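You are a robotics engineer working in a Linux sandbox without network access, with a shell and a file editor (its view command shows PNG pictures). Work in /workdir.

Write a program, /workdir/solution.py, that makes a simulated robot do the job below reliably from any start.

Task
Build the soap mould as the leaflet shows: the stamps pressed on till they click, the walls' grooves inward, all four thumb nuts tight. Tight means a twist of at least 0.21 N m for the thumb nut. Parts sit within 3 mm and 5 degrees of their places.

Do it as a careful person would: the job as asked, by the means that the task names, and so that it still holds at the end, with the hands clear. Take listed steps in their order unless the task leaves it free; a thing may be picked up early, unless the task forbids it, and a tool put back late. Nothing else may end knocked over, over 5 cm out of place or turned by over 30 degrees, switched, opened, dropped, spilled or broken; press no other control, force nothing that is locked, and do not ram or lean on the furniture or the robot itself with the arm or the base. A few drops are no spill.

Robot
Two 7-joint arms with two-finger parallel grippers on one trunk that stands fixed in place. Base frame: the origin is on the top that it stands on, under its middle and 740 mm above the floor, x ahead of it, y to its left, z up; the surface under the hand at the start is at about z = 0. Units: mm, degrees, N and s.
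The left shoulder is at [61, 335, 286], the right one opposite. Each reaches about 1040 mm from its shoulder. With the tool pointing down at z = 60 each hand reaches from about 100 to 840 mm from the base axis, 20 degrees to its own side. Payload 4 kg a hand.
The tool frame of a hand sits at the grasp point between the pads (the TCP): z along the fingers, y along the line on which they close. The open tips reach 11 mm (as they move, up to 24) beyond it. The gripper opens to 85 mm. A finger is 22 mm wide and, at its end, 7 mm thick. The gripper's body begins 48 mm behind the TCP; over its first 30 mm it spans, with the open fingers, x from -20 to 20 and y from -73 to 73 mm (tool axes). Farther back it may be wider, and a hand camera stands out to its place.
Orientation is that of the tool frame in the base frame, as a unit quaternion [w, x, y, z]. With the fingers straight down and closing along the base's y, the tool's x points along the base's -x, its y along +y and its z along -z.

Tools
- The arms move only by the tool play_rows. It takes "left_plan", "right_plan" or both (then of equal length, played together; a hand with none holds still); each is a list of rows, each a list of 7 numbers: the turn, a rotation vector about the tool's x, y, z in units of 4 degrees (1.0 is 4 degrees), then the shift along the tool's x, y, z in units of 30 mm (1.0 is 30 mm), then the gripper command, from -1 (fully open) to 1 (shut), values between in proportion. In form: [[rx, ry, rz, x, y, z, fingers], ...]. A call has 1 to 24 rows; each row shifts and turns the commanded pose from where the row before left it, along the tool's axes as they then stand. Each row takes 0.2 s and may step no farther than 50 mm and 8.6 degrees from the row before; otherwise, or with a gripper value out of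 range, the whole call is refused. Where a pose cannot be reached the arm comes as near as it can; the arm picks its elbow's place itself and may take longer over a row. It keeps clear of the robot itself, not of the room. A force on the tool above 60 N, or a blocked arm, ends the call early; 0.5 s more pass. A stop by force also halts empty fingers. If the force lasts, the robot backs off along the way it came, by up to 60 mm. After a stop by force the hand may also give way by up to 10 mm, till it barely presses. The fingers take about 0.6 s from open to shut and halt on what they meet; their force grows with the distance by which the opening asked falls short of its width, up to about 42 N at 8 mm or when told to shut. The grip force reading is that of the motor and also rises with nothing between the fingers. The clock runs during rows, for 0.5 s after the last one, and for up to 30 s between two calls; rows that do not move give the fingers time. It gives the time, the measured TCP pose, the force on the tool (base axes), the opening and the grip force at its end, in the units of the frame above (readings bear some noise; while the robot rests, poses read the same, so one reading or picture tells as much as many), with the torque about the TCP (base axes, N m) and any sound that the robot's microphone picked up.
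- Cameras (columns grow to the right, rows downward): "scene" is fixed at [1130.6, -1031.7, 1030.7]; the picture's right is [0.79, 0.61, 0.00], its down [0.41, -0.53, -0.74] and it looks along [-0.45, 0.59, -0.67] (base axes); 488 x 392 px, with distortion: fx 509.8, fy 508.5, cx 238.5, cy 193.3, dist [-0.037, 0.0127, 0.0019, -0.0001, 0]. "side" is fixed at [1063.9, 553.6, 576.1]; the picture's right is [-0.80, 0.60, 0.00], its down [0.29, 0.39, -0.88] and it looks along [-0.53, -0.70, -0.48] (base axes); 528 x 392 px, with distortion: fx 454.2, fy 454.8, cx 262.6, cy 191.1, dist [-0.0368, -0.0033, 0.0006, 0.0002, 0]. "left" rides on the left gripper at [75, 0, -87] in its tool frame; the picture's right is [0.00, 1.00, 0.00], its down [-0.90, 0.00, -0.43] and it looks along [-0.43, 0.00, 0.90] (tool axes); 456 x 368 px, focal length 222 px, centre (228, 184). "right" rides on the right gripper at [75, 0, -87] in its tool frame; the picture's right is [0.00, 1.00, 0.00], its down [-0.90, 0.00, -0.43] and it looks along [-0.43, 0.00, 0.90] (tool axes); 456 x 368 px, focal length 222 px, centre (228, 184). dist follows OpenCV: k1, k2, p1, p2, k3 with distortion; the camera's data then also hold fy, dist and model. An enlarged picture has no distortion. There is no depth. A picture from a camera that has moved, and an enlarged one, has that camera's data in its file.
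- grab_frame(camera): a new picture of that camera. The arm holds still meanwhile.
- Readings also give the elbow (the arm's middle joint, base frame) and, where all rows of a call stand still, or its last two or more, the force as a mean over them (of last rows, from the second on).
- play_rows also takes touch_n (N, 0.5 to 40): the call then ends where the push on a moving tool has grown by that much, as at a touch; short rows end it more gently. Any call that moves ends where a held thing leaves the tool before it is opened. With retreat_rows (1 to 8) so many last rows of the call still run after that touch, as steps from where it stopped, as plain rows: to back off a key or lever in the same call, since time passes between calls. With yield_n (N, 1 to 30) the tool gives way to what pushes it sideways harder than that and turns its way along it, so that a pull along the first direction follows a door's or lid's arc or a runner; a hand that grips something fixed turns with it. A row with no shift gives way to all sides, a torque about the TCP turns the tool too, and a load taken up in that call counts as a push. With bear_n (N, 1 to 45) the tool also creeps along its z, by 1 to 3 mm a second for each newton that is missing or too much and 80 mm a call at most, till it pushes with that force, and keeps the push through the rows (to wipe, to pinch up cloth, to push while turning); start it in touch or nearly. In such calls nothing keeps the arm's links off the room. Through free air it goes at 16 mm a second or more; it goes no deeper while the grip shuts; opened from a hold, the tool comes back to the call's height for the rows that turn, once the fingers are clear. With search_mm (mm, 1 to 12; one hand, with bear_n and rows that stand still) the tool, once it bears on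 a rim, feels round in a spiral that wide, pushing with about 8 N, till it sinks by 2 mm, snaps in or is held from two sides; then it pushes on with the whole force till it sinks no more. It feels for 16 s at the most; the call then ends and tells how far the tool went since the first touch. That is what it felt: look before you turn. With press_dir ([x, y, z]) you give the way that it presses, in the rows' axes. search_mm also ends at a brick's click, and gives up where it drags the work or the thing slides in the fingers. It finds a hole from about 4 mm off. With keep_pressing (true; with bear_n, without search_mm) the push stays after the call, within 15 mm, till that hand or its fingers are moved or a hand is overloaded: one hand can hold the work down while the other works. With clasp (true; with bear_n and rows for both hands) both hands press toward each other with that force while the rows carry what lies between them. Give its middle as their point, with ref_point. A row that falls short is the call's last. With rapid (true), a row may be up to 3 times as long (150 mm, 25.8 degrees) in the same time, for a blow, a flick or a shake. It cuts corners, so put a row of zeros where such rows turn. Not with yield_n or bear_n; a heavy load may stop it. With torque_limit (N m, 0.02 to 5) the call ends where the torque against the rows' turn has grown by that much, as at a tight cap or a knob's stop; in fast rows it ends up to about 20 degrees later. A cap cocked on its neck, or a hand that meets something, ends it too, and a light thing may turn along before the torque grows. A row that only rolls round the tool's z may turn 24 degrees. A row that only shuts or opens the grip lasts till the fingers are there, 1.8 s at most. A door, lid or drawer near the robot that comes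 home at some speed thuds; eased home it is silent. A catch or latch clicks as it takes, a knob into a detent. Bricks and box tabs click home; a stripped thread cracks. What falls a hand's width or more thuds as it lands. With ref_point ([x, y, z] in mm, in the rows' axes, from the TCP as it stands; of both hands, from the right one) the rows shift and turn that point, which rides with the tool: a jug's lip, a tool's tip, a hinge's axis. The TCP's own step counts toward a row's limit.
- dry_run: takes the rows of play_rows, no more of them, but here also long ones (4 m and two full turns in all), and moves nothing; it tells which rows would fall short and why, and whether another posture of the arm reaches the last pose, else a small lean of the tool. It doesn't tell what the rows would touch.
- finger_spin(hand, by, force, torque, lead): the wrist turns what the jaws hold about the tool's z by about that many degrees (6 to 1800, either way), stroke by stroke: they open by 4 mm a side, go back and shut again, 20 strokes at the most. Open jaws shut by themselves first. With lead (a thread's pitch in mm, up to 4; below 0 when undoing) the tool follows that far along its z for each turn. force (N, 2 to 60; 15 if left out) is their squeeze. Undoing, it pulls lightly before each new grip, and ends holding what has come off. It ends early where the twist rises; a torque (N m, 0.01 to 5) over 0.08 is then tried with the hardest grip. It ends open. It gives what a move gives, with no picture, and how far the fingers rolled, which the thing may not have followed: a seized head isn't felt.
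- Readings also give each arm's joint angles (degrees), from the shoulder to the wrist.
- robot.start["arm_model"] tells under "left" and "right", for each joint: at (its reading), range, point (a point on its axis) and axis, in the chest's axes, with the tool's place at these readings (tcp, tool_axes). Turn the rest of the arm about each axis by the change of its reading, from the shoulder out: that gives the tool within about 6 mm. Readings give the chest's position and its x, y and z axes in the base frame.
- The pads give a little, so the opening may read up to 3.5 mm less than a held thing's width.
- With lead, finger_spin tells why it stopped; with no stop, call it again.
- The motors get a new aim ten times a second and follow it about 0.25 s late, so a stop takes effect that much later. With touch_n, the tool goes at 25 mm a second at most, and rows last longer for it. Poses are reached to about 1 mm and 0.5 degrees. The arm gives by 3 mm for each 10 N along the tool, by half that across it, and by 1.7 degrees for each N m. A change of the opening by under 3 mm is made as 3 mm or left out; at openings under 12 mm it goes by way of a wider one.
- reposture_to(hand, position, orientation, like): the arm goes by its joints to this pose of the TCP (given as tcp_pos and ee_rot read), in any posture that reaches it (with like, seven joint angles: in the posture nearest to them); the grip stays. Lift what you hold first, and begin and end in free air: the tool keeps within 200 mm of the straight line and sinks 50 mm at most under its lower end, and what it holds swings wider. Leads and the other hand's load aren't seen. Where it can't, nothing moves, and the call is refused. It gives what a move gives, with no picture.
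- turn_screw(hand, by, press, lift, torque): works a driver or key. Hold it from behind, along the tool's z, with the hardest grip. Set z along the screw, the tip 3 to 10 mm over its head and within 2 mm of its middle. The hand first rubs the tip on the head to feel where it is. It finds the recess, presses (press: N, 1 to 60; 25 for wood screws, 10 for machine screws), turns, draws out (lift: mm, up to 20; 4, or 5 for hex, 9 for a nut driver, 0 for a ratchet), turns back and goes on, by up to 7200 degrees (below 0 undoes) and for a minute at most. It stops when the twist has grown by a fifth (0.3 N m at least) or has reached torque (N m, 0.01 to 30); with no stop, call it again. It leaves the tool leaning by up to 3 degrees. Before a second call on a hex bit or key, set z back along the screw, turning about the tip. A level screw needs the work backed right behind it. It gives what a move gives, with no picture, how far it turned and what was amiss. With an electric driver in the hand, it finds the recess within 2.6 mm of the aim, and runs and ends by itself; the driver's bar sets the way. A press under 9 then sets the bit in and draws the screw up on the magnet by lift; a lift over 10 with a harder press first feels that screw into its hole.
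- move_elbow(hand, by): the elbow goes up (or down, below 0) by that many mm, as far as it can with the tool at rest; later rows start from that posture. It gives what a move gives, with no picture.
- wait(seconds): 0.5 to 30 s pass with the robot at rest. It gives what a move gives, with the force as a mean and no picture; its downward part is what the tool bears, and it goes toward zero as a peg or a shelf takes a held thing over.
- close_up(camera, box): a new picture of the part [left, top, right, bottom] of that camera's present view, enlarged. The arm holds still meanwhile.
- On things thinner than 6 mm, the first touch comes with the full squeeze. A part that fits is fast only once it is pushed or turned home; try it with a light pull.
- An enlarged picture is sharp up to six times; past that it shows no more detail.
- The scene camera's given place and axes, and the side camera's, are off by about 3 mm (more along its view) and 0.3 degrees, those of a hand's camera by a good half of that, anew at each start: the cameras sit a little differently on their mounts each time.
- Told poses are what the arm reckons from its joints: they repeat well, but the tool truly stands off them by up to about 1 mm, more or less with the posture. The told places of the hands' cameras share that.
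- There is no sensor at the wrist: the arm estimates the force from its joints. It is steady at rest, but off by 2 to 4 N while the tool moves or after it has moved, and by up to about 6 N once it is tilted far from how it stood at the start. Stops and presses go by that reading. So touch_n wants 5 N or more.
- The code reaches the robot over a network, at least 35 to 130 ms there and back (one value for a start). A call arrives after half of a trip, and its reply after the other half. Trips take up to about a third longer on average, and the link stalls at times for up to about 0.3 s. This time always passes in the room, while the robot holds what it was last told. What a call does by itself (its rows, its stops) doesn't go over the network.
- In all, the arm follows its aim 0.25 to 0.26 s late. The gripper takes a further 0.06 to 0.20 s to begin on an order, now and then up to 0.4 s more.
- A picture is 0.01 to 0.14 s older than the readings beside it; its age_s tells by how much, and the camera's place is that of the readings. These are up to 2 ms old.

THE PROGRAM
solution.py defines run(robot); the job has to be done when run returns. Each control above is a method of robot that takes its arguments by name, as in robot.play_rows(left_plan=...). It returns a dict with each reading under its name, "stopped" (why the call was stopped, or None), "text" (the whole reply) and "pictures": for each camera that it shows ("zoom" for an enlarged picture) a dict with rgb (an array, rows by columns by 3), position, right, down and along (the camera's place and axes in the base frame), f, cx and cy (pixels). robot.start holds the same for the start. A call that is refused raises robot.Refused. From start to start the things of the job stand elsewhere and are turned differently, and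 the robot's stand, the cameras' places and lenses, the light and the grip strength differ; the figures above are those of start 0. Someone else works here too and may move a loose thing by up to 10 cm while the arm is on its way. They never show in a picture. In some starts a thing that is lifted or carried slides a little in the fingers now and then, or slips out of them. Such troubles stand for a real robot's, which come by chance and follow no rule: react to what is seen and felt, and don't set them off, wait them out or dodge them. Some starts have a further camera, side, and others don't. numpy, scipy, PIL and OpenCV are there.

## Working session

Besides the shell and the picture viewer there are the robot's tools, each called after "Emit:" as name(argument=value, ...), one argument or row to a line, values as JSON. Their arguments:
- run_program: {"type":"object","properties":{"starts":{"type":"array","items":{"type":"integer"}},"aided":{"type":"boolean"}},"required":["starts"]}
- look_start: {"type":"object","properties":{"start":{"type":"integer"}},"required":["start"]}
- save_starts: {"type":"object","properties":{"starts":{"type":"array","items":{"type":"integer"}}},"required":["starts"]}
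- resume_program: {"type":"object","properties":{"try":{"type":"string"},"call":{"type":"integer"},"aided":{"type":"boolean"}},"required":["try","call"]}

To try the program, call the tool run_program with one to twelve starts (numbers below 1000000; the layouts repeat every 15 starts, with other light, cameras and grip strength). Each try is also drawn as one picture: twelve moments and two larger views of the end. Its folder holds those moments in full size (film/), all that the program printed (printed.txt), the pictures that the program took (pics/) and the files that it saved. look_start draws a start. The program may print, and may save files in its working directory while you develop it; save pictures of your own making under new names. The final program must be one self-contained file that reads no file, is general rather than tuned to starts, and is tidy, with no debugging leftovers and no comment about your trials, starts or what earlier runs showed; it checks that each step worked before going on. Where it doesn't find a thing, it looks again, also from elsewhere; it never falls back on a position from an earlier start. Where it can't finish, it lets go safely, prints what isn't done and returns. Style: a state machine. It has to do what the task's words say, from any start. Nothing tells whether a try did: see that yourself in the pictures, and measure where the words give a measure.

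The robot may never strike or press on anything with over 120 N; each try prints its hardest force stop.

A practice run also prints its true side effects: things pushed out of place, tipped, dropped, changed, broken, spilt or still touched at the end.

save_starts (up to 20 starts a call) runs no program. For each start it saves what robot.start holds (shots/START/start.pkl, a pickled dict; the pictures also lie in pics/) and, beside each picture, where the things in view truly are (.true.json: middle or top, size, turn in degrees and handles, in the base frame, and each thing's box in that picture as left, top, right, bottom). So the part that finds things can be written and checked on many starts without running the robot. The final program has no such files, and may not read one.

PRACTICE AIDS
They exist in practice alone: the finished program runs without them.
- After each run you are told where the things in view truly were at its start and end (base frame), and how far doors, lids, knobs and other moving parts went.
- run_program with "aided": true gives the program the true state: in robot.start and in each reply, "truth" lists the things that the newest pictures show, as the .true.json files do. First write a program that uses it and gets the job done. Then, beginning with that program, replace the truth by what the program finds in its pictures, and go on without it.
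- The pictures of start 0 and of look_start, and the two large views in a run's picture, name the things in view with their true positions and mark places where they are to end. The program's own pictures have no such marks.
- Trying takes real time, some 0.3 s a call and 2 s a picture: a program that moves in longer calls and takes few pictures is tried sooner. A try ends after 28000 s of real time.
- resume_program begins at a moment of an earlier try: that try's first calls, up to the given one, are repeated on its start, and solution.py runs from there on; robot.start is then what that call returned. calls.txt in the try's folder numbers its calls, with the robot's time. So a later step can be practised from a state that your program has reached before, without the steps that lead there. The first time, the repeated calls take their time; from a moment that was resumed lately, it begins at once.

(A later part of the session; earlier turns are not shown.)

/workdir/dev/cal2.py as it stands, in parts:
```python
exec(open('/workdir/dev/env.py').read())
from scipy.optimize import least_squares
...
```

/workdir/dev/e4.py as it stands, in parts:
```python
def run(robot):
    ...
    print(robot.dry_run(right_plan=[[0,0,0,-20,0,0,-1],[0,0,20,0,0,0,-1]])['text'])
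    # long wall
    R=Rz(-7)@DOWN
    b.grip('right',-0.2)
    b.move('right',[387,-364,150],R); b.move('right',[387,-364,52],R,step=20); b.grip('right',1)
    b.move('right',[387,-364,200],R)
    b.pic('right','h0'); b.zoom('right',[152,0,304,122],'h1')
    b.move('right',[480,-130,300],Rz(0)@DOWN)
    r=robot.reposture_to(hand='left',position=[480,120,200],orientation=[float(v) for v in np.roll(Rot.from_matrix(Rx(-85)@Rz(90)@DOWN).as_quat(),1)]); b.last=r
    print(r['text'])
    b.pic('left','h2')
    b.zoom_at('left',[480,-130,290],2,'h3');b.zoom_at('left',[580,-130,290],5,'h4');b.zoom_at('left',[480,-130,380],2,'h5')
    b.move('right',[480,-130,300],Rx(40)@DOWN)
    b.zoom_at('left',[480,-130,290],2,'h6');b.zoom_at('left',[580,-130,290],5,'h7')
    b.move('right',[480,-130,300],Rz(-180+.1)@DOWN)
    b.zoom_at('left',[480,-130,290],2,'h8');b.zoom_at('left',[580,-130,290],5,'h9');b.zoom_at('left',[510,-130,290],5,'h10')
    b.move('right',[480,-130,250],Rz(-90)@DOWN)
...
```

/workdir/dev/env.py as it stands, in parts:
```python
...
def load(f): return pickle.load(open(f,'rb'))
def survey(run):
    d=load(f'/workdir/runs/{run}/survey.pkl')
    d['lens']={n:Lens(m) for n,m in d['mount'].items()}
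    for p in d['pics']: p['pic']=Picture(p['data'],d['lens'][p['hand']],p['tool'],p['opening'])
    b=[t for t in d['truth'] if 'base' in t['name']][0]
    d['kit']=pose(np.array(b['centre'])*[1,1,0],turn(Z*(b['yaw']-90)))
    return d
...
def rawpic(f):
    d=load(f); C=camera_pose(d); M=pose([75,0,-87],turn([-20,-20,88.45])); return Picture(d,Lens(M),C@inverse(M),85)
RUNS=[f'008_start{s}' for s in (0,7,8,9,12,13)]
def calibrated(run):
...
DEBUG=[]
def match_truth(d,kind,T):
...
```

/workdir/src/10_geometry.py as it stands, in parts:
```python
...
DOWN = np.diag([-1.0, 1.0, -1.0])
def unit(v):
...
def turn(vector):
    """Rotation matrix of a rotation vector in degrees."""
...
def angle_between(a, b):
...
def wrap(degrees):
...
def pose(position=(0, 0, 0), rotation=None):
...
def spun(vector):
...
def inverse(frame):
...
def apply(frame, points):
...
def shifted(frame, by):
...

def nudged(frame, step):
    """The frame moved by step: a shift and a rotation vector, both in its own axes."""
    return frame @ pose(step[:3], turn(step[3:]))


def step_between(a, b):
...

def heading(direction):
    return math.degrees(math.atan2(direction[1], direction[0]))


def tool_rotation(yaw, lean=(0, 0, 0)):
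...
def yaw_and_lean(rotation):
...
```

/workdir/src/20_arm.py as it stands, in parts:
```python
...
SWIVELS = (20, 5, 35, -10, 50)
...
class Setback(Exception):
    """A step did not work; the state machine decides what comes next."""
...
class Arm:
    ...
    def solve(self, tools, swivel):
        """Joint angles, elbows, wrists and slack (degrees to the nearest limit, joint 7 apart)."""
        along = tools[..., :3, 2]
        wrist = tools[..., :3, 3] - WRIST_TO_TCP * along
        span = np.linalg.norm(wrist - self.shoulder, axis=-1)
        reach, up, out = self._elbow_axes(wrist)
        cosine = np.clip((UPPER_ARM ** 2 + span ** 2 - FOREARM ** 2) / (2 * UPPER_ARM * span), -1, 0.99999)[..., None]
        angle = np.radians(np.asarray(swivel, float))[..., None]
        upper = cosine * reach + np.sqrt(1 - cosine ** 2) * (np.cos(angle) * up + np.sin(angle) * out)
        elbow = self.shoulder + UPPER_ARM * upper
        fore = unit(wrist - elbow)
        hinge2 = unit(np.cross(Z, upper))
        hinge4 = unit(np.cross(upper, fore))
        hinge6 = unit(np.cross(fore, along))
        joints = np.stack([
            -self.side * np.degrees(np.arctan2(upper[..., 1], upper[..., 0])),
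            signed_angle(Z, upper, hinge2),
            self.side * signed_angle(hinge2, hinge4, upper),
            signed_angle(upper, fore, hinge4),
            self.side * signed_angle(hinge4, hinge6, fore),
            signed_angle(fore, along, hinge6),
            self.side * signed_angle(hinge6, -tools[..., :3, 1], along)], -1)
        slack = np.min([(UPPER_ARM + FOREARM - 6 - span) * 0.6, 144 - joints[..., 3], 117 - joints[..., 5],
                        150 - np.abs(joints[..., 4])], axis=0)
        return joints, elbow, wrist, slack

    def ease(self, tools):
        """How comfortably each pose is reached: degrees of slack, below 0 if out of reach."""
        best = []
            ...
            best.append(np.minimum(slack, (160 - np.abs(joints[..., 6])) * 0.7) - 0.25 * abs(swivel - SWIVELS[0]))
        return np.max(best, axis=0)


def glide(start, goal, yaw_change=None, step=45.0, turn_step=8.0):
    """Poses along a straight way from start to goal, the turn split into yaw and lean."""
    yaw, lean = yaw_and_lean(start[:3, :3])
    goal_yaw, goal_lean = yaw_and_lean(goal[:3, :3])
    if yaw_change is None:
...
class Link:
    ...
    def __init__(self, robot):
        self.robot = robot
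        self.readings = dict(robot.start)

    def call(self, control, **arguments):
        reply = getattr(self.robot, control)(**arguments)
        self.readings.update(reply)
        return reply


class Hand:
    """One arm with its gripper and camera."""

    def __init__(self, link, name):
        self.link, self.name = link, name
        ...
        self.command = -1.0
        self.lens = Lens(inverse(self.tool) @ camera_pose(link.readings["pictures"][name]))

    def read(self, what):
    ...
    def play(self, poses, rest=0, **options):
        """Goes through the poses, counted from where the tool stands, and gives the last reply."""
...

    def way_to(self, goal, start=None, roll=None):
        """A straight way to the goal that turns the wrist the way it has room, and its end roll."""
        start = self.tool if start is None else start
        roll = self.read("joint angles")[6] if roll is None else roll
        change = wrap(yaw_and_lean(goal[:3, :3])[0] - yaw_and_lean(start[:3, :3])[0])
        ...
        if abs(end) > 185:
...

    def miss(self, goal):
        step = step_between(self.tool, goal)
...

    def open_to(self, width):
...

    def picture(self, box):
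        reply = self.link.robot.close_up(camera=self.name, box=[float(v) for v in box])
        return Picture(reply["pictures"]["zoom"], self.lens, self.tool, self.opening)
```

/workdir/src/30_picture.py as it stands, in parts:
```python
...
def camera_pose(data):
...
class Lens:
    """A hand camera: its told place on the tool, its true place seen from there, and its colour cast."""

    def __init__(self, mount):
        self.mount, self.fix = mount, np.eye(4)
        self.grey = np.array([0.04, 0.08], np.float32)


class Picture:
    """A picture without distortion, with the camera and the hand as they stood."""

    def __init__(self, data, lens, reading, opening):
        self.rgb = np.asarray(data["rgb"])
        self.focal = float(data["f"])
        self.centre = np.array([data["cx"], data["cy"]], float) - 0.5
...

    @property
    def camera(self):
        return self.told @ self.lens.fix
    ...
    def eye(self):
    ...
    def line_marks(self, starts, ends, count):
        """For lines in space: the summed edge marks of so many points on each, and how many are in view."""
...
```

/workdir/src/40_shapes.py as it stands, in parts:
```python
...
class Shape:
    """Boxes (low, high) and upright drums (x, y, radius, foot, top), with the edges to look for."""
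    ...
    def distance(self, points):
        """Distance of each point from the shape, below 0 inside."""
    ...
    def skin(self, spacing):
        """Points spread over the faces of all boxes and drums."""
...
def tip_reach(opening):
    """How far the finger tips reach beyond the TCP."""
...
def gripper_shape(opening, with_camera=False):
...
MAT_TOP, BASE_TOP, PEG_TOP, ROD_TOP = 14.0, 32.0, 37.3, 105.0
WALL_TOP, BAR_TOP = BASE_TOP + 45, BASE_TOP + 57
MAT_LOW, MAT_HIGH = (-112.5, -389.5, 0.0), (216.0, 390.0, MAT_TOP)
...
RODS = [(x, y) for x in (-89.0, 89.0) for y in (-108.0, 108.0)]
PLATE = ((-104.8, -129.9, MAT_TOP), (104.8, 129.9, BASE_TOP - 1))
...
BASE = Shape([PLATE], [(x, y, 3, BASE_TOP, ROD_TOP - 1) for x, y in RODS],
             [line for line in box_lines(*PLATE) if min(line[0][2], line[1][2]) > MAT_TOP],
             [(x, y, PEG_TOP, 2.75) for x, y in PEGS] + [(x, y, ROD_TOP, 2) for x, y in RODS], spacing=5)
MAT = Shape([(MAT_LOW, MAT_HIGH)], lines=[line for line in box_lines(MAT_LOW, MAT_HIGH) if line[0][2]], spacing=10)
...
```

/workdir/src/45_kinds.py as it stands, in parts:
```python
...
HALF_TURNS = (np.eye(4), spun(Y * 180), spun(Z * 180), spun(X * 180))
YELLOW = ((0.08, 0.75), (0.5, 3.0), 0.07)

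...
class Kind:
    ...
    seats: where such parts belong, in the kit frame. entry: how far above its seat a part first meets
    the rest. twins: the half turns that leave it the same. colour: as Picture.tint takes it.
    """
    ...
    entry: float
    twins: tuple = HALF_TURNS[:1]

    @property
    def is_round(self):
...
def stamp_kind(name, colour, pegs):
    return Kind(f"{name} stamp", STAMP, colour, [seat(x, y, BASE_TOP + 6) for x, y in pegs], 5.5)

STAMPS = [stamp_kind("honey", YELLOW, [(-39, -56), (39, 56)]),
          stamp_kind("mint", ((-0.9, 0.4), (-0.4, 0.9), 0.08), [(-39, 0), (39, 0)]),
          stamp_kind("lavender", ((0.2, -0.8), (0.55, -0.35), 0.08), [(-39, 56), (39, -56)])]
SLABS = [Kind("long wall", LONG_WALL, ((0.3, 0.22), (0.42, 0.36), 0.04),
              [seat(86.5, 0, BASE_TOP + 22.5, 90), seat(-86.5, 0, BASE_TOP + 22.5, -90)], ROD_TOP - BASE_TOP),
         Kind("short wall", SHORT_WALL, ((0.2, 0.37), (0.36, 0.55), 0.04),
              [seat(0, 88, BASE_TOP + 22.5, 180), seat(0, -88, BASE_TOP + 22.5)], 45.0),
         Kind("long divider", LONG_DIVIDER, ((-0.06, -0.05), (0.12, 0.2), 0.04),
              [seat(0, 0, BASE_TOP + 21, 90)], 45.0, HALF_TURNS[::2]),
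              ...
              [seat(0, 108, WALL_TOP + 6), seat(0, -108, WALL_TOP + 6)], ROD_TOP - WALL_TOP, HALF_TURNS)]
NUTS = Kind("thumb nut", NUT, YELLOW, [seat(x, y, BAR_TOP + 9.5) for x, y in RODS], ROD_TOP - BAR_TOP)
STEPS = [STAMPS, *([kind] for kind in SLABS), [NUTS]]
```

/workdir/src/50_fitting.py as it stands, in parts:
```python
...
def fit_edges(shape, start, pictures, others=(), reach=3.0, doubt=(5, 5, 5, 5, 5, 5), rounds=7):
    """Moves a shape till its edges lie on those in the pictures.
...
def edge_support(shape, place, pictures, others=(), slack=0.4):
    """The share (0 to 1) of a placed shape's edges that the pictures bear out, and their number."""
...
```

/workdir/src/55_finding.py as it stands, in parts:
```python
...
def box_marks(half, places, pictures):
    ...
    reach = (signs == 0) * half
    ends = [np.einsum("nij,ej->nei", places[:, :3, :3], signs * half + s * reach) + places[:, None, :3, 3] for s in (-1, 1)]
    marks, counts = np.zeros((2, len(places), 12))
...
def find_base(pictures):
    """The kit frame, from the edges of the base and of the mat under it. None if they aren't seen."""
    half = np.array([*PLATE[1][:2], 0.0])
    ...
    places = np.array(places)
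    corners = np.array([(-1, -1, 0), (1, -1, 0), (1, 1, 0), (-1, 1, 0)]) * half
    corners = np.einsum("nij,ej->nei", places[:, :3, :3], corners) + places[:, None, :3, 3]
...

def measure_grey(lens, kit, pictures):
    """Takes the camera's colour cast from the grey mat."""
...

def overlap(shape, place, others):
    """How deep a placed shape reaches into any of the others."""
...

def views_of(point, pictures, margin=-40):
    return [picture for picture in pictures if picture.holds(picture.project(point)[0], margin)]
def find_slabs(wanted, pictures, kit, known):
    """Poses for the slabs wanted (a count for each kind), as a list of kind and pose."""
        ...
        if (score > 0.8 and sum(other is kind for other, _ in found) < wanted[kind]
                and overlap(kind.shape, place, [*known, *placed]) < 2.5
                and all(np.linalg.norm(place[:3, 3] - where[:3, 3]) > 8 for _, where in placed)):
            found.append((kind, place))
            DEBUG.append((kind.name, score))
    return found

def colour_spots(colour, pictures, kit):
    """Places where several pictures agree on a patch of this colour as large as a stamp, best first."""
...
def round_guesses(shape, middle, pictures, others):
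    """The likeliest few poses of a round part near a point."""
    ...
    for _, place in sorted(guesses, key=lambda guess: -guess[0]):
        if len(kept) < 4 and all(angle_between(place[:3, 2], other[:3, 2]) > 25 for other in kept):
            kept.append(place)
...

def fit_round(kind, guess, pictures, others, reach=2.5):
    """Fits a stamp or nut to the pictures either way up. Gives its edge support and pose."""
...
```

View /workdir/v/m.png

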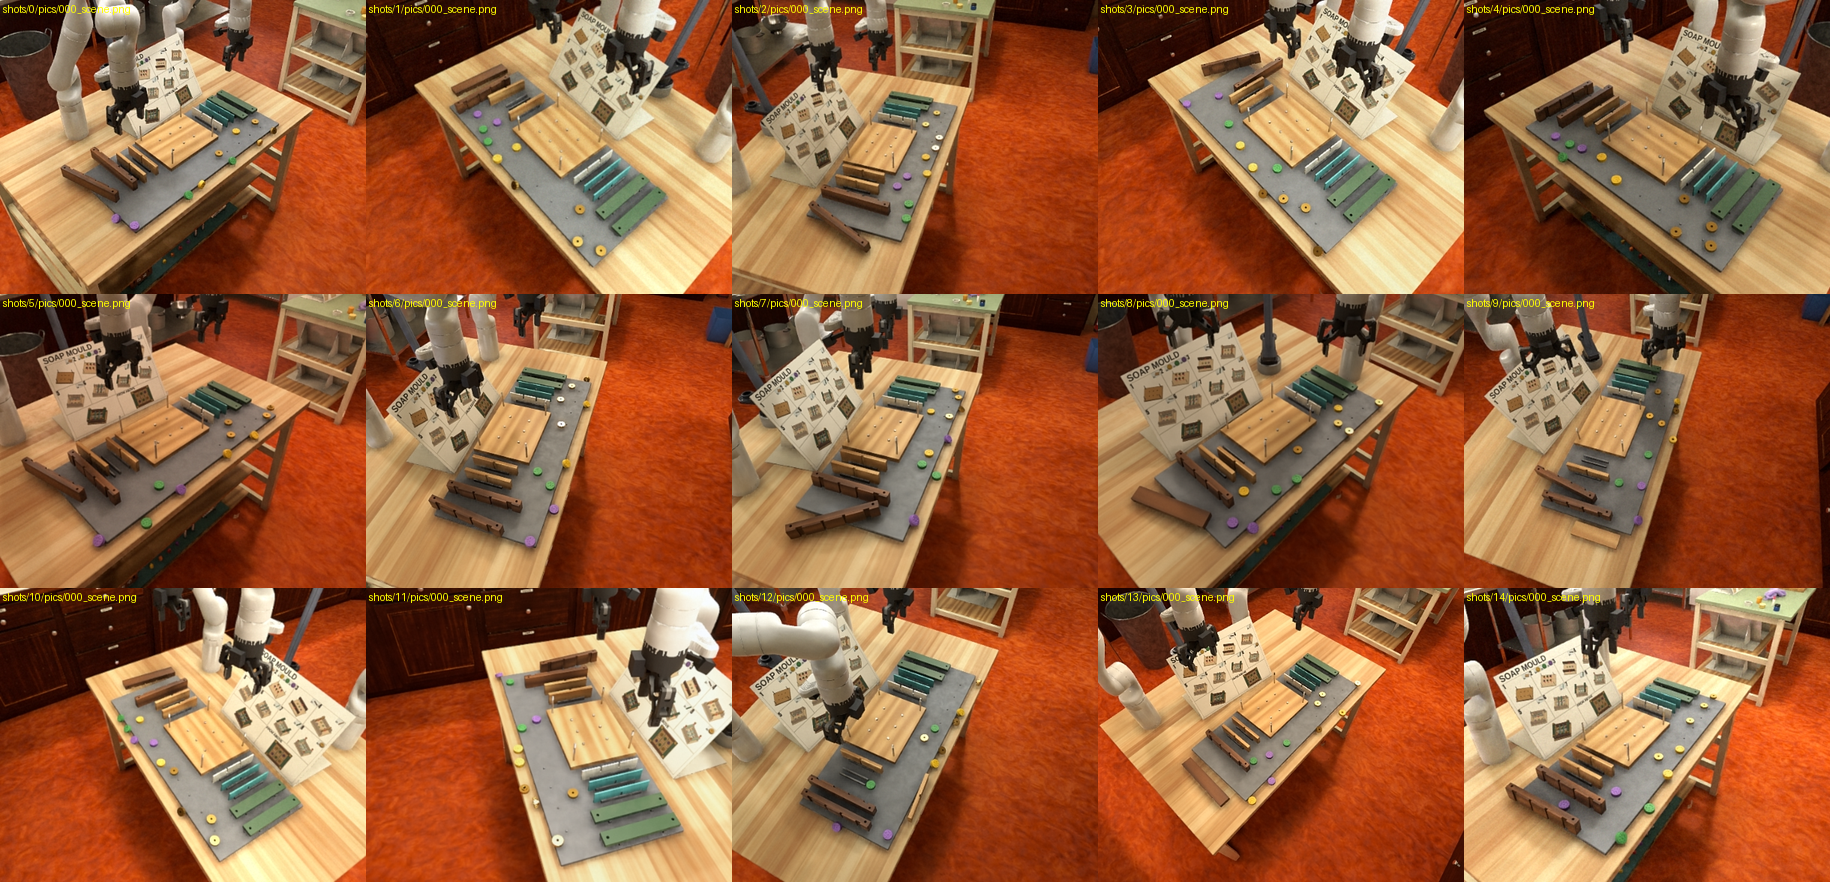

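```bash
cd /workdir
python3 - <<'E'
s=open('src/45_kinds.py').read()
s=s.replace('''YELLOW = (''','''ANY_TURN = tuple(spun(Z * yaw) for yaw in range(0, 360, 15))
YELLOW = (''')
s=s.replace('''the rest. twins: the half turns that leave it the same. colour: as Picture.tint takes it.''','''the rest. halt: how far above its seat it stops before it is pressed or screwed home.
    twins: the turns that leave it the same. colour: as Picture.tint takes it.''')
s=s.replace('''    twins: tuple = HALF_TURNS[:1]
''','''    twins: tuple = HALF_TURNS[:1]
    halt: float = 0.0
''')
s=s.replace("for x, y in pegs], 5.5)","for x, y in pegs], 5.5, ANY_TURN, 1.5)")
s=s.replace("for x, y in RODS], ROD_TOP - BAR_TOP)","for x, y in RODS], ROD_TOP - BAR_TOP, ANY_TURN, 6.0)")
open('src/45_kinds.py','w').write(s)

s=open('src/30_picture.py').read()
s=s.replace('''    def __init__(self, data, lens, reading, opening):
        self.rgb = np.asarray(data["rgb"])
''','''    def __init__(self, data, lens, reading, opening):
        self.data, self.rgb = data, np.asarray(data["rgb"])
''')
s=s.replace('''    @property
    def camera(self):''','''    def coarse(self, point, scale):
        """A smaller copy that has so many pixels to a mm at the point."""
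        factor = min(scale * np.linalg.norm(point - self.eye) / self.focal, 1.0)
        data = {key: self.data[key] * factor for key in ("f", "cx", "cy")}
        data["rgb"] = cv2.resize(self.rgb, None, fx=factor, fy=factor, interpolation=cv2.INTER_AREA)
        return Picture(self.data | data, self.lens, self.reading, self.opening)

    @property
    def camera(self):''')
open('src/30_picture.py','w').write(s)

s=open('src/10_geometry.py').read()
s=s.replace('''def nudged(frame, step):''','''def backed(frame, by):
    """The frame drawn back along its own z."""
    return frame @ pose(-Z * by)


def apply_each(frames, points):
    """The points as each of many frames places them."""
    frames = np.asarray(frames)
    return points @ frames[:, :3, :3].transpose(0, 2, 1) + frames[:, None, :3, 3]


def nudged(frame, step):''')
s=s.replace('''def heading(direction):''','''def cheapest(costs, surcharge):
    """The least cost plus surcharge and its index, None if all are endless. surcharge is slow, and not below 0."""
    least, best = math.inf, None
    for index in np.argsort(costs):
        if costs[index] >= least:
            break
        total = costs[index] + surcharge(index)
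        if total < least:
            least, best = total, index
    return least, best


def heading(direction):''')
open('src/10_geometry.py','w').write(s)

s=open('src/20_arm.py').read()
s=s.replace('''                        150 - np.abs(joints[..., 4])], axis=0)''','''                        joints[..., 5] - 10, 150 - np.abs(joints[..., 4])], axis=0)''')
s=s.replace('''        return np.max(best, axis=0)
''','''        return np.max(best, axis=0)

    def strain(self, tools):
        """A cost for each pose that grows near the arm's limits and is endless beyond them."""
        ease = self.ease(np.asarray(tools))
        return np.where(ease > 2, 1.5 * np.maximum(20 - ease, 0), math.inf)
''')
s=s.replace('''        self.readings = dict(robot.start)

    def call(self, control, **arguments):
        reply = getattr(self.robot, control)(**arguments)
        self.readings.update(reply)
        return reply
''','''        self.readings = dict(robot.start)
        self.heard = ""

    def call(self, control, **arguments):
        try:
            reply = getattr(self.robot, control)(**arguments)
        except self.robot.Refused as refusal:
            raise Setback(f"{control} was refused: {refusal}") from refusal
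        self.readings.update(reply)
        self.heard += "".join(line for line in reply["text"].splitlines() if line.startswith("heard"))
        return reply
''')
a=s.index('    def way_to'); b=s.index('    def miss(')
s=s[:a]+'''    def yaw_change(self, start, goal):
        """The turn about the upright from start to goal, the way round for which the wrist has room."""
        change = wrap(yaw_and_lean(goal[:3, :3])[0] - yaw_and_lean(start[:3, :3])[0])
        way = np.array([self.tool, start, *glide(start, goal, change)])
        rolls = np.unwrap(self.arm.solve(way, np.linspace(self.swivel, SWIVELS[0], len(way)))[0][:, 6], period=360)
        end = self.read("joint angles")[6] + rolls[-1] - rolls[0]
        return change + (abs(end) > 185) * self.arm.side * math.copysign(360, end)

'''+s[b:]
s=s.replace('''    def picture(self, box):
        reply = self.link.robot.close_up(camera=self.name, box=[float(v) for v in box])
        return Picture(reply["pictures"]["zoom"], self.lens, self.tool, self.opening)
''','''    def picture(self, box):
        reply = self.link.call("close_up", camera=self.name, box=[float(v) for v in box])
        return Picture(reply["pictures"]["zoom"], self.lens, self.tool, self.opening)

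    def picture_of(self, points):
        """A picture enlarged on the points."""
        pixels = self.lens.pixels(apply(inverse(self.tool), points))
        middle = (pixels.min(0) + pixels.max(0)).clip(0, 2 * self.lens.size) / 2
        half = np.maximum(np.abs(pixels.clip(0, self.lens.size) - middle).max(0) + 10, self.lens.size / 12)
        return self.picture([*(middle - half).clip(0, self.lens.size * 5 / 6), *(middle + half).clip(self.lens.size / 6, self.lens.size)])
''')
s=s.replace('''self.lens = Lens(inverse(self.tool) @ camera_pose(link.readings["pictures"][name]))''','''self.lens = Lens(link.robot.start["pictures"][name], self.tool)''')
open('src/20_arm.py','w').write(s)

s=open('src/30_picture.py').read()
s=s.replace('''    def __init__(self, mount):
        self.mount, self.fix = mount, np.eye(4)
        self.grey = np.array([0.04, 0.08], np.float32)
''','''    def __init__(self, data, tool):
        self.mount, self.fix = inverse(tool) @ camera_pose(data), np.eye(4)
        self.focal, self.centre = data["f"], np.array([data["cx"], data["cy"]])
        self.size = np.array(np.shape(data["rgb"])[1::-1], float)
        self.grey = np.array([0.04, 0.08], np.float32)

    def pixels(self, points):
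        """Where points, given in the tool's frame, lie in the whole view."""
        local = apply(inverse(self.mount @ self.fix), points)
        return self.centre + self.focal * local[..., :2] / np.maximum(local[..., 2:], 10)
''')
open('src/30_picture.py','w').write(s)
s=open('dev/env.py').read()
s=s.replace("def survey(run):","def mklens(m):\n    l=Lens(dict(right=X,down=Y,along=Z,position=0*X,f=222.5,cx=228,cy=184,rgb=np.zeros((368,456,3))),np.eye(4)); l.mount=m; return l\ndef survey(run):").replace("{n:Lens(m) for","{n:mklens(m) for").replace("Picture(d,Lens(M)","Picture(d,mklens(M)")
open('dev/env.py','w').write(s)
E
cat > src/52_scene.py <<'E'

# ---------------------------------------------------------------- the scene

TABLE = Shape([((-900, -900, -60), (900, 900, 0))])
LEAFLET_ZONE = Shape([((-150, -320, -20), (6, 320, 320))])
LEAFLET_FOOT = pose((-165, 0, 0), turn(Y * -27.4))


def corners(shape, place):
    return apply(place, list(itertools.product(*zip(shape.low, shape.high))))


def gap(points, obstacles, least=30.0):
    """The least distance between the points and any of the placed shapes, if it is under least."""
    points = points.reshape(-1, 3)
    low, high = points.min(0), points.max(0)
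    for shape, place in obstacles:
        bounds = corners(shape, place)
        if (bounds.min(0) - high > least).any() or (low - bounds.max(0) > least).any():
            continue
        local = apply(inverse(place), points[points[:, 2] < bounds[:, 2].max() + least])
        near = local[(np.maximum(shape.low - local, local - shape.high) < least).all(1)]
        if len(near):
            least = min(least, shape.distance(near).min())
    return least


def shape_gap(shape, place, obstacles):
    """How far a placed shape is from the obstacles, below 0 if it reaches into one."""
    return gap(apply(place, shape.skin(8.0 if len(shape.boxes) else 3.0)), obstacles)


@dataclasses.dataclass(eq=False)
class Part:
    """A part of the kit. place is in the base frame; seat is set once it is in the mould."""

    kind: Kind
    place: np.ndarray
    seat: np.ndarray = None
    home: bool = False
    inspected: bool = False


class Scene:
    """What is known of the table: the frames of the mat and of the mould's base, and the parts."""

    def __init__(self, arms):
        self.posts = Shape(drums=[(0, 0, 50, 0, 900), *((*arm.shoulder[:2], 60, 0, 330) for arm in arms)])
        self.mat = self.kit = None
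        self.parts = []

    def move_kit(self, kit):
        for part in self.parts:
            if part.seat is not None:
                part.place = kit @ inverse(self.kit) @ part.place
        self.kit = kit

    def seated(self, kind=None):
        return [part for part in self.parts if part.seat is not None and kind in (None, part.kind)]

    def free_seats(self, kind):
        return [seat for seat in kind.seats if not any(part.seat is seat for part in self.seated(kind))]

    def fixtures(self):
        if self.kit is None:
            return [(TABLE, np.eye(4))]
        return [(TABLE, self.mat), (MAT, self.mat), (BASE, self.kit), (LEAFLET_ZONE, self.mat @ LEAFLET_FOOT),
                (self.posts, np.eye(4))]

    def things(self, *left_out):
        """All known shapes with their poses, but for the parts left out."""
        return self.fixtures() + [(part.kind.shape, part.place) for part in self.parts if part not in left_out]
E
cat > src/60_grasps.py <<'E'

# ---------------------------------------------------------------- grasps

PAD_HALF_WIDTH = 11.0
STEEPEST_SEATING = 50.0


@dataclasses.dataclass(frozen=True, eq=False)
class Grasp:
    """The tool's pose in a part's frame, the part's width there, and a cost for how poor a hold it is."""

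    tool: np.ndarray
    width: float
    cost: float = 0.0

    @property
    def can_seat(self):
        """Whether the hand comes from far enough above the part to put it into the mould."""
        return angle_between(self.tool[:3, 2], -Z) < STEEPEST_SEATING


def rim_grasp(shape, tilt, depth):
    """A pinch across a disc in which the pads reach just so far past its middle plane."""
    width, rotation = 2 * shape.high[0], turn(Y * tilt) @ DOWN
    corner = np.array([np.interp(tilt, [0, 15, 30, 45, 60, 90], [PAD_HALF_WIDTH, 6, 2.5, 0, -2.5, -6]), 0, -depth])
    return pose(corner - rotation @ (-PAD_HALF_WIDTH, 0, tip_reach(width)), rotation), width


def rim_grasps(shape):
    for tilt, (depth, cost), flip in itertools.product(range(0, 91, 15), ((7, 0), (4.3, 3), (2.8, 12)), HALF_TURNS[:2]):
        tool, width = rim_grasp(shape, tilt, depth)
        yield flip @ tool, width, cost + 0.3 * min(tilt, 45)


def slab_grasps(shape):
    for roll in (0, 90, 180, 270):
        across, height = shape.high[1:] if roll % 180 == 0 else shape.high[:0:-1]
        deepest = min(2 * height - 1.7, 22)
        depths = [deepest, *(depth for depth in (17, 12, 6) if depth < deepest - 3)]
        for depth, offset, tilt in itertools.product(depths, range(-60, 61, 20), (0, -20, 20)):
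            rotation = turn(Y * tilt) @ DOWN
            tip = np.array([offset, 0, height - depth + PAD_HALF_WIDTH * abs(rotation[2, 0])])
            if not tilt or depth > 15:
                yield (spun(X * roll) @ pose(tip - rotation[:, 2] * tip_reach(2 * across), rotation), 2 * across,
                       40 * (1 - depth / deepest) + 0.3 * abs(offset) + 0.8 * abs(tilt))


@functools.cache
def grasps_of(kind):
    options = rim_grasps(kind.shape) if kind.is_round else slab_grasps(kind.shape)
    return [Grasp(tool @ roll, width, cost) for tool, width, cost in options for roll in HALF_TURNS[::2]]


@functools.cache
def gripper_points(opening):
    """Points on the fingers, and fewer on the rest of the hand."""
    shape = gripper_shape(opening, True)
    fine, rough = shape.skin(4.0), shape.skin(12.0)
    fine = fine[(fine[:, 2] > -40) & (shape.distance(fine) > -0.5)]
    return fine, rough[(rough[:, 2] <= -40) & (shape.distance(rough) > -0.5)]


def gripper_gap(tools, opening, obstacles):
    """How near the gripper comes to the obstacles in any of the poses."""
    fingers, rest = gripper_points(round(opening))
    room = gap(apply_each(tools, fingers), obstacles)
    return room if room < 0 else min(room, gap(apply_each(tools, rest), obstacles) - 4)


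def crowding(room, least=0.8):
    """A cost for having little room, endless under the least."""
    return math.inf if room < least else 2.0 * max(5 - room, 0)
E
cat > src/70_worker.py <<'E'

# ---------------------------------------------------------------- moving among the things

FOREARM_RADIUS = 50.0
FINGER_ROW = 228.0
VIEW_TURNS = np.array([pose(rotation=tool_rotation(yaw, turn(Z * way) @ X * lean))
                       for yaw in range(0, 360, 15)
                       for lean, way in [(0, 0), *itertools.product((12, 24, 36), range(0, 360, 45))]])
VIEW_RAYS = unit(list(itertools.product((0.05, -0.17, -0.45), (0, -0.45, 0.45), (1,))))


@dataclasses.dataclass
class Hold:
    part: Part
    grasp: Grasp


class Worker(Hand):
    """A hand that knows the scene and the other hand, and keeps clear of both."""

    def __init__(self, link, name):
        super().__init__(link, name)
        self.scene = self.other = self.hold = None
        self.rest_pose = pose((330, self.arm.side * 620, 350), tool_rotation(self.arm.side * 130))

    def obstacles(self, *left_out):
        held = [worker.hold.part for worker in (self, self.other) if worker.hold]
        things = [*self.scene.things(*left_out, *held), (gripper_shape(round(self.other.opening), True), self.other.tool)]
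        if self.other.hold and self.other.hold.part not in left_out:
            things.append((self.other.hold.part.kind.shape, self.other.held_place))
        return things

    @property
    def held_place(self):
        return self.tool @ inverse(self.hold.grasp.tool)

    def arm_gap(self, tools, obstacles):
        _, elbows, wrists, _ = self.arm.solve(np.asarray(tools), SWIVELS[0])
        return gap(np.linspace(wrists, elbows, 6), obstacles, 2 * FOREARM_RADIUS) - FOREARM_RADIUS

    def room(self, tools):
        """How near the arm, the hand and what it holds come to anything in any of the poses."""
        obstacles = self.obstacles()
        points = [gripper_shape(round(self.opening), True).skin(12.0)]
        if self.hold:
            points.append(apply(inverse(self.hold.grasp.tool), self.hold.part.kind.shape.skin(10.0)))
        return min(gap(apply_each(tools, np.concatenate(points)), obstacles), self.arm_gap(tools, obstacles))

    def check_grip(self):
        if self.hold and self.opening < max(self.hold.grasp.width - 5, 1.5):
            name, self.hold = self.hold.part.kind.name, None
            raise Setback(f"the {name} left the fingers")

    def move(self, poses, **options):
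        """Plays the poses and tells whether that went through without a stop."""
        reply = self.play(poses, **options)
        self.check_grip()
        return not reply["stopped"]

    def route(self, goal):
        """The lowest clear way to the goal: up, across and down."""
        start, routes = self.tool, []
        tight = min(self.room([start]), self.room([goal]), 4.0) - 1
        for height in [0, *np.arange(min(start[2, 3], goal[2, 3]) + 30, 520, 30)]:
            up, over = (shifted(end, Z * max(height - end[2, 3], 0)) for end in (start, goal))
            change = self.yaw_change(up, over)
            if (self.room([up, *glide(up, over, change, 22)]) > 14
                    and self.room(glide(start, up, 0, 22) + glide(over, goal, 0, 22)) > tight):
                way = glide(start, up, 0) + [up] + glide(up, over, change) + [over] + glide(over, goal, 0)
                routes.append((self.arm.solve(np.array(way), SWIVELS[0])[3].min(), way))
                if routes[-1][0] > min(self.arm.solve(np.array([start, goal]), SWIVELS[0])[3].min(), 8) - 3:
                    break
        if not routes:
            raise Setback(f"the {self.name} hand has no clear way")
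        return max(routes, key=lambda route: route[0])[1]

    def travel(self, goal):
        for attempt in range(3):
            if attempt == 2:
                self.reposture(goal)
            if not self.move(self.route(goal), rest=1):
                raise Setback(f"the {self.name} hand was stopped on its way")
            if max(self.miss(goal)) < 3:
                return
        raise Setback(f"the {self.name} hand fell short")

    def reposture(self, goal):
        """Brings the arm, high above the table, into the posture that suits the goal."""
        start, end = (shifted(end, Z * max(420 - end[2, 3], 0)) for end in (self.tool, goal))
        self.move(glide(self.tool, start))
        x, y, z, w = Rotation.from_matrix(end[:3, :3]).as_quat()
        self.link.call("reposture_to", hand=self.name, position=end[:3, 3].tolist(), orientation=[w, x, y, z],
                       like=self.arm.solve(end, SWIVELS[0])[0].tolist())

    def feel_to(self, goal, force=8.0):
        """Goes slowly and straight to the goal, and tells whether it got there without a touch."""
        return self.move(glide(self.tool, goal, step=20), touch_n=force)

    def reach_in(self, goal):
        """Like feel_to, but a touch has to be felt twice at the same place to count."""
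        while True:
            before = self.miss(goal)[0]
            if self.feel_to(goal) or self.miss(goal)[0] < 1.5:
                return True
            if before - self.miss(goal)[0] < 5:
                return False
            self.play(glide(self.tool, backed(self.tool, 3)))

    def settle(self, goal, span=15.0, tolerance=0.35):
        """Works the last error out of the sticking joints, for things that reach span mm from the TCP."""
        for _ in range(5):
            error = step_between(self.tool, goal)
            if np.linalg.norm(error[:3] * (1, 1, 0.4)) + span * np.radians(np.linalg.norm(error[3:])) < tolerance:
                break
            self.move([nudged(goal, np.array([1, 1, 0.3, 0.2, 0.2, 0.4]) * size) for size in (1.5, -1.2, 0.8, -0.5, 0.2, 0)])

    def close_on(self, part, grasp):
        self.open_to(0)
        if not grasp.width - 3.5 < self.opening < grasp.width + 2:
            raise Setback(f"the fingers missed the {part.kind.name}")
        self.hold = Hold(part, grasp)

    def let_go(self, opening, way):
        """Opens, and draws the hand back along a way till it is in free air."""
        if self.hold:
            self.hold.part.place, self.hold = self.held_place, None
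        self.open_to(opening)
        self.withdraw(way)

    def withdraw(self, way, least=30):
        lengths = np.arange(least, 200, 15)
        length = next((length for length in lengths if self.room([shifted(self.tool, way * length)]) > 14), lengths[-1])
        goal = shifted(self.tool, way * length)
        if not (self.feel_to(goal, 15) or self.feel_to(goal, 25)):
            raise Setback(f"the {self.name} hand is caught")

    def take_turn(self):
        """Has the other hand make room."""
        self.other.park()

    def park(self):
        if self.miss(self.rest_pose)[0] > 10:
            self.travel(self.rest_pose)

    def vantage(self, points, direction, distance, weight=1.0, rays=VIEW_RAYS):
        """A pose from which the camera sees the points from about that direction, and its cost."""
        middle = points.mean(0)
        aims = self.lens.mount[:3, 3] + distance * rays
        tools = np.array([pose(middle) @ VIEW_TURNS @ pose(-aim) for aim in aims]).reshape(-1, 4, 4)
        eyes = unit(apply_each(tools, self.lens.mount[None, :3, 3])[:, 0] - middle)
        pixels = self.lens.pixels((points - tools[:, None, :3, 3]) @ tools[:, :3, :3])
        unseen = ((pixels < 8) | (pixels > (self.lens.size[0] - 8, FINGER_ROW))).any(-1).mean(1)
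        rolls = self.arm.solve(tools, SWIVELS[0])[0][:, 6]
        costs = (weight * np.degrees(np.arccos(np.clip(eyes @ unit(direction), -1, 1))) + 40 * unseen
                 + 0.3 * np.degrees(np.arccos(np.clip(-tools[:, 2, 2], -1, 1))) + self.arm.strain(tools)
                 + 0.04 * np.abs(rolls - self.read("joint angles")[6]))
        cost, best = cheapest(costs, lambda index: 0 if self.room([tools[index]]) > 20 else math.inf)
        return cost, None if best is None else tools[best]

    def look_at(self, points, direction, distance):
        _, tool = self.vantage(points, direction, distance)
        if tool is None:
            raise Setback(f"the {self.name} hand finds no place to look from")
        self.travel(tool)
        return self.picture_of(points)
E
cat > src/80_planning.py <<'E'

# ---------------------------------------------------------------- planning

APPROACH = 45.0
FINGER_ROOMS = ((16, 0), (11, 4), (7, 10))
RELEASE_ROOMS = ((14, 0), (8, 3))
HAND_OVER_COST = 70.0
MEETING_TURNS = Rotation.random(1500, random_state=0).as_matrix()
MEETING_PLACES = list(itertools.product((0, 110), (-130, 0, 130), (200, 290)))


def lean_of(tools):
    return np.degrees(np.arccos(np.clip(-np.asarray(tools)[..., 2, 2], -1, 1)))


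def widest_opening(tools, width, rooms, obstacles):
    """The best opening with which the fingers can pass through the poses, with its cost."""
    closed = crowding(gripper_gap(tools[:1], width, obstacles))
    best = (math.inf, None)
    for room, cost in rooms:
        if closed + cost < best[0]:
            best = min(best, (cost + max(closed, crowding(gripper_gap(tools, width + room, obstacles))), width + room),
                       key=lambda option: option[0])
    return best


def plan_release(worker, part, grasp, places, costs=0.0):
    """Of the places, the best to lower a held part to: its cost, its index, the tool's pose and the opening."""
    twins = part.kind.twins
    tools = np.array([place @ twin @ grasp.tool for place in places for twin in twins])
    costs = np.repeat(costs + np.zeros(len(places)), len(twins)) + worker.arm.strain(tools) + 0.2 * lean_of(tools)
    costs += 0.5 * worker.arm.strain(pose(Z * 80) @ tools) + 0.01 * np.abs(worker.arm.solve(tools, SWIVELS[0])[0][:, 6])
    obstacles, openings = worker.scene.things(part), {}

    def surcharge(index):
        way = [tools[index], backed(tools[index], 15), backed(tools[index], 35), shifted(tools[index], Z * 25)]
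        cost, openings[index] = widest_opening(way, grasp.width, RELEASE_ROOMS, obstacles)
        return cost + crowding(worker.arm_gap(way, obstacles), 5)

    cost, best = cheapest(costs, surcharge)
    return (cost, None, None, None) if best is None else (cost, best // len(twins), tools[best], openings[best])


def plan_seating(worker, part, grasp):
    """The best free seat for a part in this grasp: its cost, the seat, the tool's pose there and the opening."""
    seats = worker.scene.free_seats(part.kind)
    if not grasp.can_seat:
        return math.inf, None, None, None
    places = [worker.scene.kit @ shifted(seat, Z * part.kind.halt) for seat in seats]
    cost, index, tool, opening = plan_release(worker, part, grasp, places)
    return cost, None if index is None else seats[index], tool, opening


def plan_setting_down(worker):
    """The tool's pose and opening for laying a held part back, or on a free place on the mat."""
    part, scene = worker.hold.part, worker.scene
    shape, obstacles = part.kind.shape, worker.scene.things(part)
    places = [part.place] if part.seat is None else []
    for x, y, flip in itertools.product(range(-80, 200, 30), range(-360, 361, 30), (0, 90, 180, 270)):
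        for yaw in (0,) if part.kind.is_round else (0, 90, 180, 270):
            place = spun(Z * yaw) @ spun(X * flip)
            extent = corners(shape, place)
            place = scene.mat @ shifted(place, (x, y, MAT_TOP - extent[:, 2].min()))
            steady = np.ptp(extent[:, :2], axis=0).min() > max(0.25 * np.ptp(extent[:, 2]), 16 * part.kind.is_round)
            outline = apply(inverse(scene.mat), corners(shape, place))[:, :2]
            if steady and (outline > MAT_LOW[:2]).all() and (outline < MAT_HIGH[:2]).all():
                if shape_gap(shape, place, obstacles[2:]) > 18:
                    places.append(place)
    costs = np.array([20 * (place is not part.place) + 0.3 * angle_between(place[:3, 2], Z) for place in places])
    return plan_release(worker, part, worker.hold.grasp, places, costs)[2:]


def passing_room(giver, receiver):
    """How near two grippers come to each other while one takes a part from the other."""
    relative = inverse(giver.tool) @ receiver.tool
    holding, opened = ([(gripper_shape(round(giver.width + room), True), np.eye(4))] for room in (0, RELEASE_ROOMS[0][0]))
    room = gripper_gap([relative], receiver.width, holding)
    if room > 0:
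        room = min(room, gripper_gap([backed(relative, back) for back in (0, 20, 45)], receiver.width + 12, holding),
                   gripper_gap([pose(Z * back) @ relative for back in (0, 20, 45)], receiver.width, opened))
    return room


def best_second_grasp(kind, giver, seating_cost):
    """The best grasp in which to take a part from the giver's, and its cost."""
    options = [(grasp, twin) for grasp in grasps_of(kind) for twin in kind.twins
               if grasp.can_seat and (not kind.is_round or angle_between(grasp.tool[:3, 2], -Z) < 20)]

    def surcharge(index):
        grasp, twin = options[index]
        cost = seating_cost(grasp)
        return cost if cost == math.inf else cost + 2 * crowding(passing_room(giver, Grasp(twin @ grasp.tool, grasp.width)), 2)

    cost, best = cheapest([grasp.cost for grasp, _ in options], surcharge)
    return cost, None if best is None else Grasp(options[best][1] @ options[best][0].tool, options[best][0].width)


def plan_pick(part, workers, jitter):
    """The worker, the part's pose as the grasp counts it, the grasp and the opening; None if there is no way."""
    kind, openings = part.kind, {}
    twins = kind.twins if kind.is_round else HALF_TURNS[:1]
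    options = list(itertools.product(workers, twins, grasps_of(kind)))
    tools = np.array([part.place @ twin @ grasp.tool for _, twin, grasp in options])
    costs = np.concatenate([worker.arm.strain(share) + worker.arm.strain(share @ pose(-Z * APPROACH))
                            for worker, share in zip(workers, np.split(tools, len(workers)))])
    costs += np.where(lean_of(tools) < 55, 0.4 * lean_of(tools), math.inf) + jitter(len(options))
    costs += [grasp.cost + HAND_OVER_COST * (not grasp.can_seat) + 10 * (worker is not workers[0]) for worker, _, grasp in options]
    obstacles = workers[0].scene.things(part)

    @functools.cache
    def seating_cost(worker, grasp):
        return plan_seating(worker, part, grasp)[0]

    @functools.cache
    def onward_cost(worker, grasp):
        if seating_cost(worker, grasp) < math.inf:
            return seating_cost(worker, grasp)
        cost = best_second_grasp(kind, grasp, functools.partial(seating_cost, worker.other))[0]
        return min(cost, 200) + HAND_OVER_COST * grasp.can_seat

    def surcharge(index):
        worker, _, grasp = options[index]
        way = [backed(tools[index], back) for back in (0, 12, 28, APPROACH)]
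        cost, openings[index] = widest_opening(way, grasp.width, FINGER_ROOMS, obstacles)
        if cost < math.inf:
            cost += crowding(worker.arm_gap(way, obstacles), 5)
        return cost if cost == math.inf else cost + onward_cost(worker, grasp)

    _, best = cheapest(costs, surcharge)
    if best is None:
        return None
    worker, twin, grasp = options[best]
    return worker, part.place @ twin, grasp, openings[best]


def plan_meeting(giver, grasp, jitter):
    """Where to hold a part so that the other hand can take it in the grasp; None if there is no such pose."""
    receiver, part = giver.other, giver.hold.part
    places = np.tile(np.eye(4), (len(MEETING_PLACES), len(MEETING_TURNS), 1, 1))
    places[..., :3, :3], places[..., :3, 3] = MEETING_TURNS, apply(giver.scene.kit, MEETING_PLACES)[:, None]
    places = places.reshape(-1, 4, 4)
    costs = 0.05 * places[:, 2, 3] + jitter(len(places))
    for worker, tool in ((giver, giver.hold.grasp.tool), (receiver, grasp.tool)):
        tools = places @ tool
        costs += (worker.arm.strain(tools) + worker.arm.strain(tools @ pose(-Z * 110))
                  + 0.004 * lean_of(tools) ** 2 + 15 * (1 + worker.arm.side * tools[:, 1, 2]))
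    obstacles = giver.scene.things(part)

    def surcharge(index):
        room, arms = shape_gap(part.kind.shape, places[index], obstacles), []
        for worker, held in ((giver, giver.hold.grasp), (receiver, grasp)):
            way = [backed(places[index] @ held.tool, back) for back in (0, 55, 110)]
            room = min(room, gripper_gap(way, held.width + 14, obstacles), worker.arm_gap(way, obstacles))
            arms.append(np.linspace(*worker.arm.solve(way[0], SWIVELS[0])[1:3], 5))
        return 0 if room > 20 and np.linalg.norm(arms[0][:, None] - arms[1], axis=-1).min() > 200 else math.inf

    _, best = cheapest(costs, surcharge)
    return None if best is None else places[best]
E
python3 - <<'E'
s=open('/workdir/src/55_finding.py').read()
a=s.index('def overlap('); b=s.index('def views_of')
s=s[:a]+s[b:]
s=s.replace("overlap(kind.shape, place, [*known, *placed]) < 2.5","shape_gap(kind.shape, place, [*known, *placed]) > -2.5").replace("            DEBUG.append((kind.name, score))\n","")
s=s.replace('''np.einsum("nij,ej->nei", places[:, :3, :3], signs * half + s * reach) + places[:, None, :3, 3]''','''apply_each(places, signs * half + s * reach)''')
a=s.index('    corners = np.array([(-1, -1, 0)'); b=s.index('def measure_grey')
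s=s[:a]+'''    outlines = apply_each(places, np.array([(-1, -1, 0), (1, -1, 0), (1, 1, 0), (-1, 1, 0)]) * half)
    marks, counts = np.sum([p.line_marks(outlines, np.roll(outlines, 1, 1), 12) for p in pictures], 0)
    tried, best = [], (0.45, None)
    for place in places[np.argsort(-np.sqrt(marks / (counts + 3)).sum(1))[:400]]:
        if len(tried) < 12 and all(np.linalg.norm(place[:3, 3] - other) > 6 for other in tried):
            tried.append(place[:3, 3])
            kit = fit_edges(BASE, shifted(place, -Z * PLATE[1][2]), pictures, reach=6, doubt=(8, 8, 1, 0.1, 0.1, 4))
            support, count = edge_support(BASE, kit, pictures, slack=2.5)
            best = max(best, (support * count / (count + 40), kit), key=lambda entry: entry[0])
    return best[1]


'''+s[b:]
s=s.replace('"""The kit frame, from the edges of the base and of the mat under it. None if they aren\'t seen."""','"""The kit frame, either way round, from the edges of the base. None if it isn\'t seen."""')
a=s.index('def fit_round(')
s=s[:a]+'''def fit_round(kinds, middle, pictures, others, guesses=()):
    """The best fit of a stamp or nut near a point: a score for its edges and for resting on something, kind and pose."""
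    coarse = [picture.coarse(middle, 1.0) for picture in pictures]
    fits = []
    for kind in kinds:
        for guess in [*guesses, *round_guesses(kind.shape, middle, coarse, others)]:
            guess = fit_edges(kind.shape, guess, coarse, others, 2.5, (4, 4, 4, 15, 15, 0.1), rounds=4)
            for flip in HALF_TURNS[:2]:
                place = fit_edges(kind.shape, guess @ flip, pictures, others, 1.5, (3, 3, 3, 8, 8, 0.1), rounds=4)
                afloat = np.clip(abs(shape_gap(kind.shape, place, others)) - 1.5, 0, 6)
                fits.append((edge_support(kind.shape, place, pictures, others)[0] - 0.04 * afloat, kind, place))
    score, kind, place = max(fits, key=lambda fit: fit[0])
    axis = place[:3, 2]
    return score, kind, pose(place[:3, 3], turn(Z * heading(axis)) @ turn(Y * angle_between(Z, axis)))


def look_alikes(kind):
    return [other for other in (*STAMPS, NUTS) if other.colour == kind.colour]


def find_rounds(wanted, pictures, mat, known):
    """Poses for the stamps and nuts wanted (a count for each kind), as a list of kind and pose."""
    found = []
    for first in STAMPS:
        kinds = [kind for kind in look_alikes(first) if wanted[kind]]
        missing = sum(wanted[kind] for kind in kinds)
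        for middle in colour_spots(first.colour, pictures, mat)[:missing + 8] if missing else ():
            others = [*known, *((kind.shape, place) for kind, place in found)]
            if missing and 1 < gap(middle, others) < 28:
                score, kind, place = fit_round(kinds, middle, views_of(middle, pictures, 5), others)
                if score > 0.5:
                    found.append((kind, place))
                    missing -= 1
    return found
'''
s=s.replace("if len(kept) < 4 and all(angle_between(place[:3, 2], other[:3, 2]) > 25 for other in kept):","if len(kept) < 3 and all(abs(place[:3, 2] @ other[:3, 2]) < 0.9 for other in kept):")
open('/workdir/src/55_finding.py','w').write(s)
E
cat > /tmp/a.py <<'E'
exec(open('/workdir/dev/env.py').read())
for r in RUNS:
    d=calibrated(r); K=d['K']
    for n,l in d['lens'].items(): measure_grey(l,K,[p for p in d['views'] if p.lens is l])
    first=[p['pic'] for p in d['pics'] if p['tag']=='first']
    Ks=[find_base([p]) for p in first]
    M=fit_edges(MAT,K,d['views'],reach=4,doubt=(4,4,.3,.01,.01,.5))
    print(r,'Kz',round(K[2,3],2),'first',[None if k is None else (round(float(np.linalg.norm(k[:3,3]-K[:3,3])),1),*[round(float(edge_support(MAT,k@f,[p],slack=4)[0]),2) for f in HALF_TURNS[::2]]) for k,p in zip(Ks,first)],'mat',step_between(K,M))
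    known=[(TABLE,K),(MAT,M),(BASE,K),(LEAFLET_ZONE,K@LEAFLET_FOOT)]
    t=time.time(); F=find_slabs({k:len(k.seats) for k in SLABS},d['views'],K,known); t1=time.time(); DEBUG.clear()
    known+=[(k.shape,T) for k,T in F]
    G=find_rounds({k:len(k.seats) for k in STAMPS+[NUTS]},d['views'],K,known)
    print('   ',len(F),'maxerr',round(max(match_truth(d,k,T)[0] for k,T in F),1),len(G),round(t1-t),round(time.time()-t1),' '.join(f"{k.name[0]}{angle_between(T[:3,2],Z):.0f}/{match_truth(d,k,T)[1]['tilt']}" for k,T in G))
    pickle.dump((K,M,[(k.name,T) for k,T in F+G]),open(f'/tmp/found_{r}.pkl','wb'))
E
timeout 570 python3 -u /tmp/a.py | cut -c1-220
```

```text
008_start0 Kz 0.15 first [(1.5, 0.6, 0.9), (1.0, 0.41, 0.76)] mat [-0.03 -0.63 -0.05 -0.   -0.    0.19]
    9 maxerr 2.9 9 16 12 h0/0 h91/90 t62/-1 t2/-1 t89/-1 t3/-1 m37/39 l2/0 l33/34
008_start7 Kz 0.27 first [(0.8, 0.88, 0.55), (0.8, 0.84, 0.52)] mat [-0.17  0.66 -0.17 -0.   -0.   -0.  ]
    9 maxerr 1.2 10 16 11 h1/0 h2/0 t36/-1 t4/-1 t1/-1 t1/-1 m2/0 m1/0 l47/44 l50/49
008_start8 Kz 0.08 first [(0.7, 0.3, 0.75), (0.8, 0.86, 0.46)] mat [-0.41  0.54 -0.11 -0.   -0.   -0.08]
    9 maxerr 1.8 10 17 12 h1/0 t1/-1 h1/0 t4/-1 t2/-1 t1/-1 m1/0 m1/0 l1/0 l31/32
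008_start9 Kz 0.53 first [(1.1, 0.21, 0.81), (0.4, 0.75, 0.4)] mat [-0.26 -0.13 -0.29  0.   -0.    0.06]
    8 maxerr 2.0 10 16 13 h45/44 h1/180 t1/-1 t1/-1 t30/-1 t3/-1 m3/0 m1/0 l0/0 l47/45
008_start12 Kz 0.13 first [(0.6, 0.92, 0.55), (0.9, 0.86, 0.49)] mat [-0.18  0.02 -0.25 -0.    0.   -0.04]
    9 maxerr 1.3 10 17 11 h37/36 h39/39 t36/-1 t38/-1 t3/-1 t92/-1 m1/0 m1/0 l4/0 l41/42
008_start13 Kz 0.26 first [(0.8, 0.4, 0.84), (1.2, 0.46, 0.91)] mat [-0.11  0.72 -0.15  0.   -0.    0.08]
    9 maxerr 1.9 10 17 12 h1/180 t32/-1 h4/0 t2/-1 t3/-1 t3/-1 m2/0 m3/0 l1/0 l2/0
```

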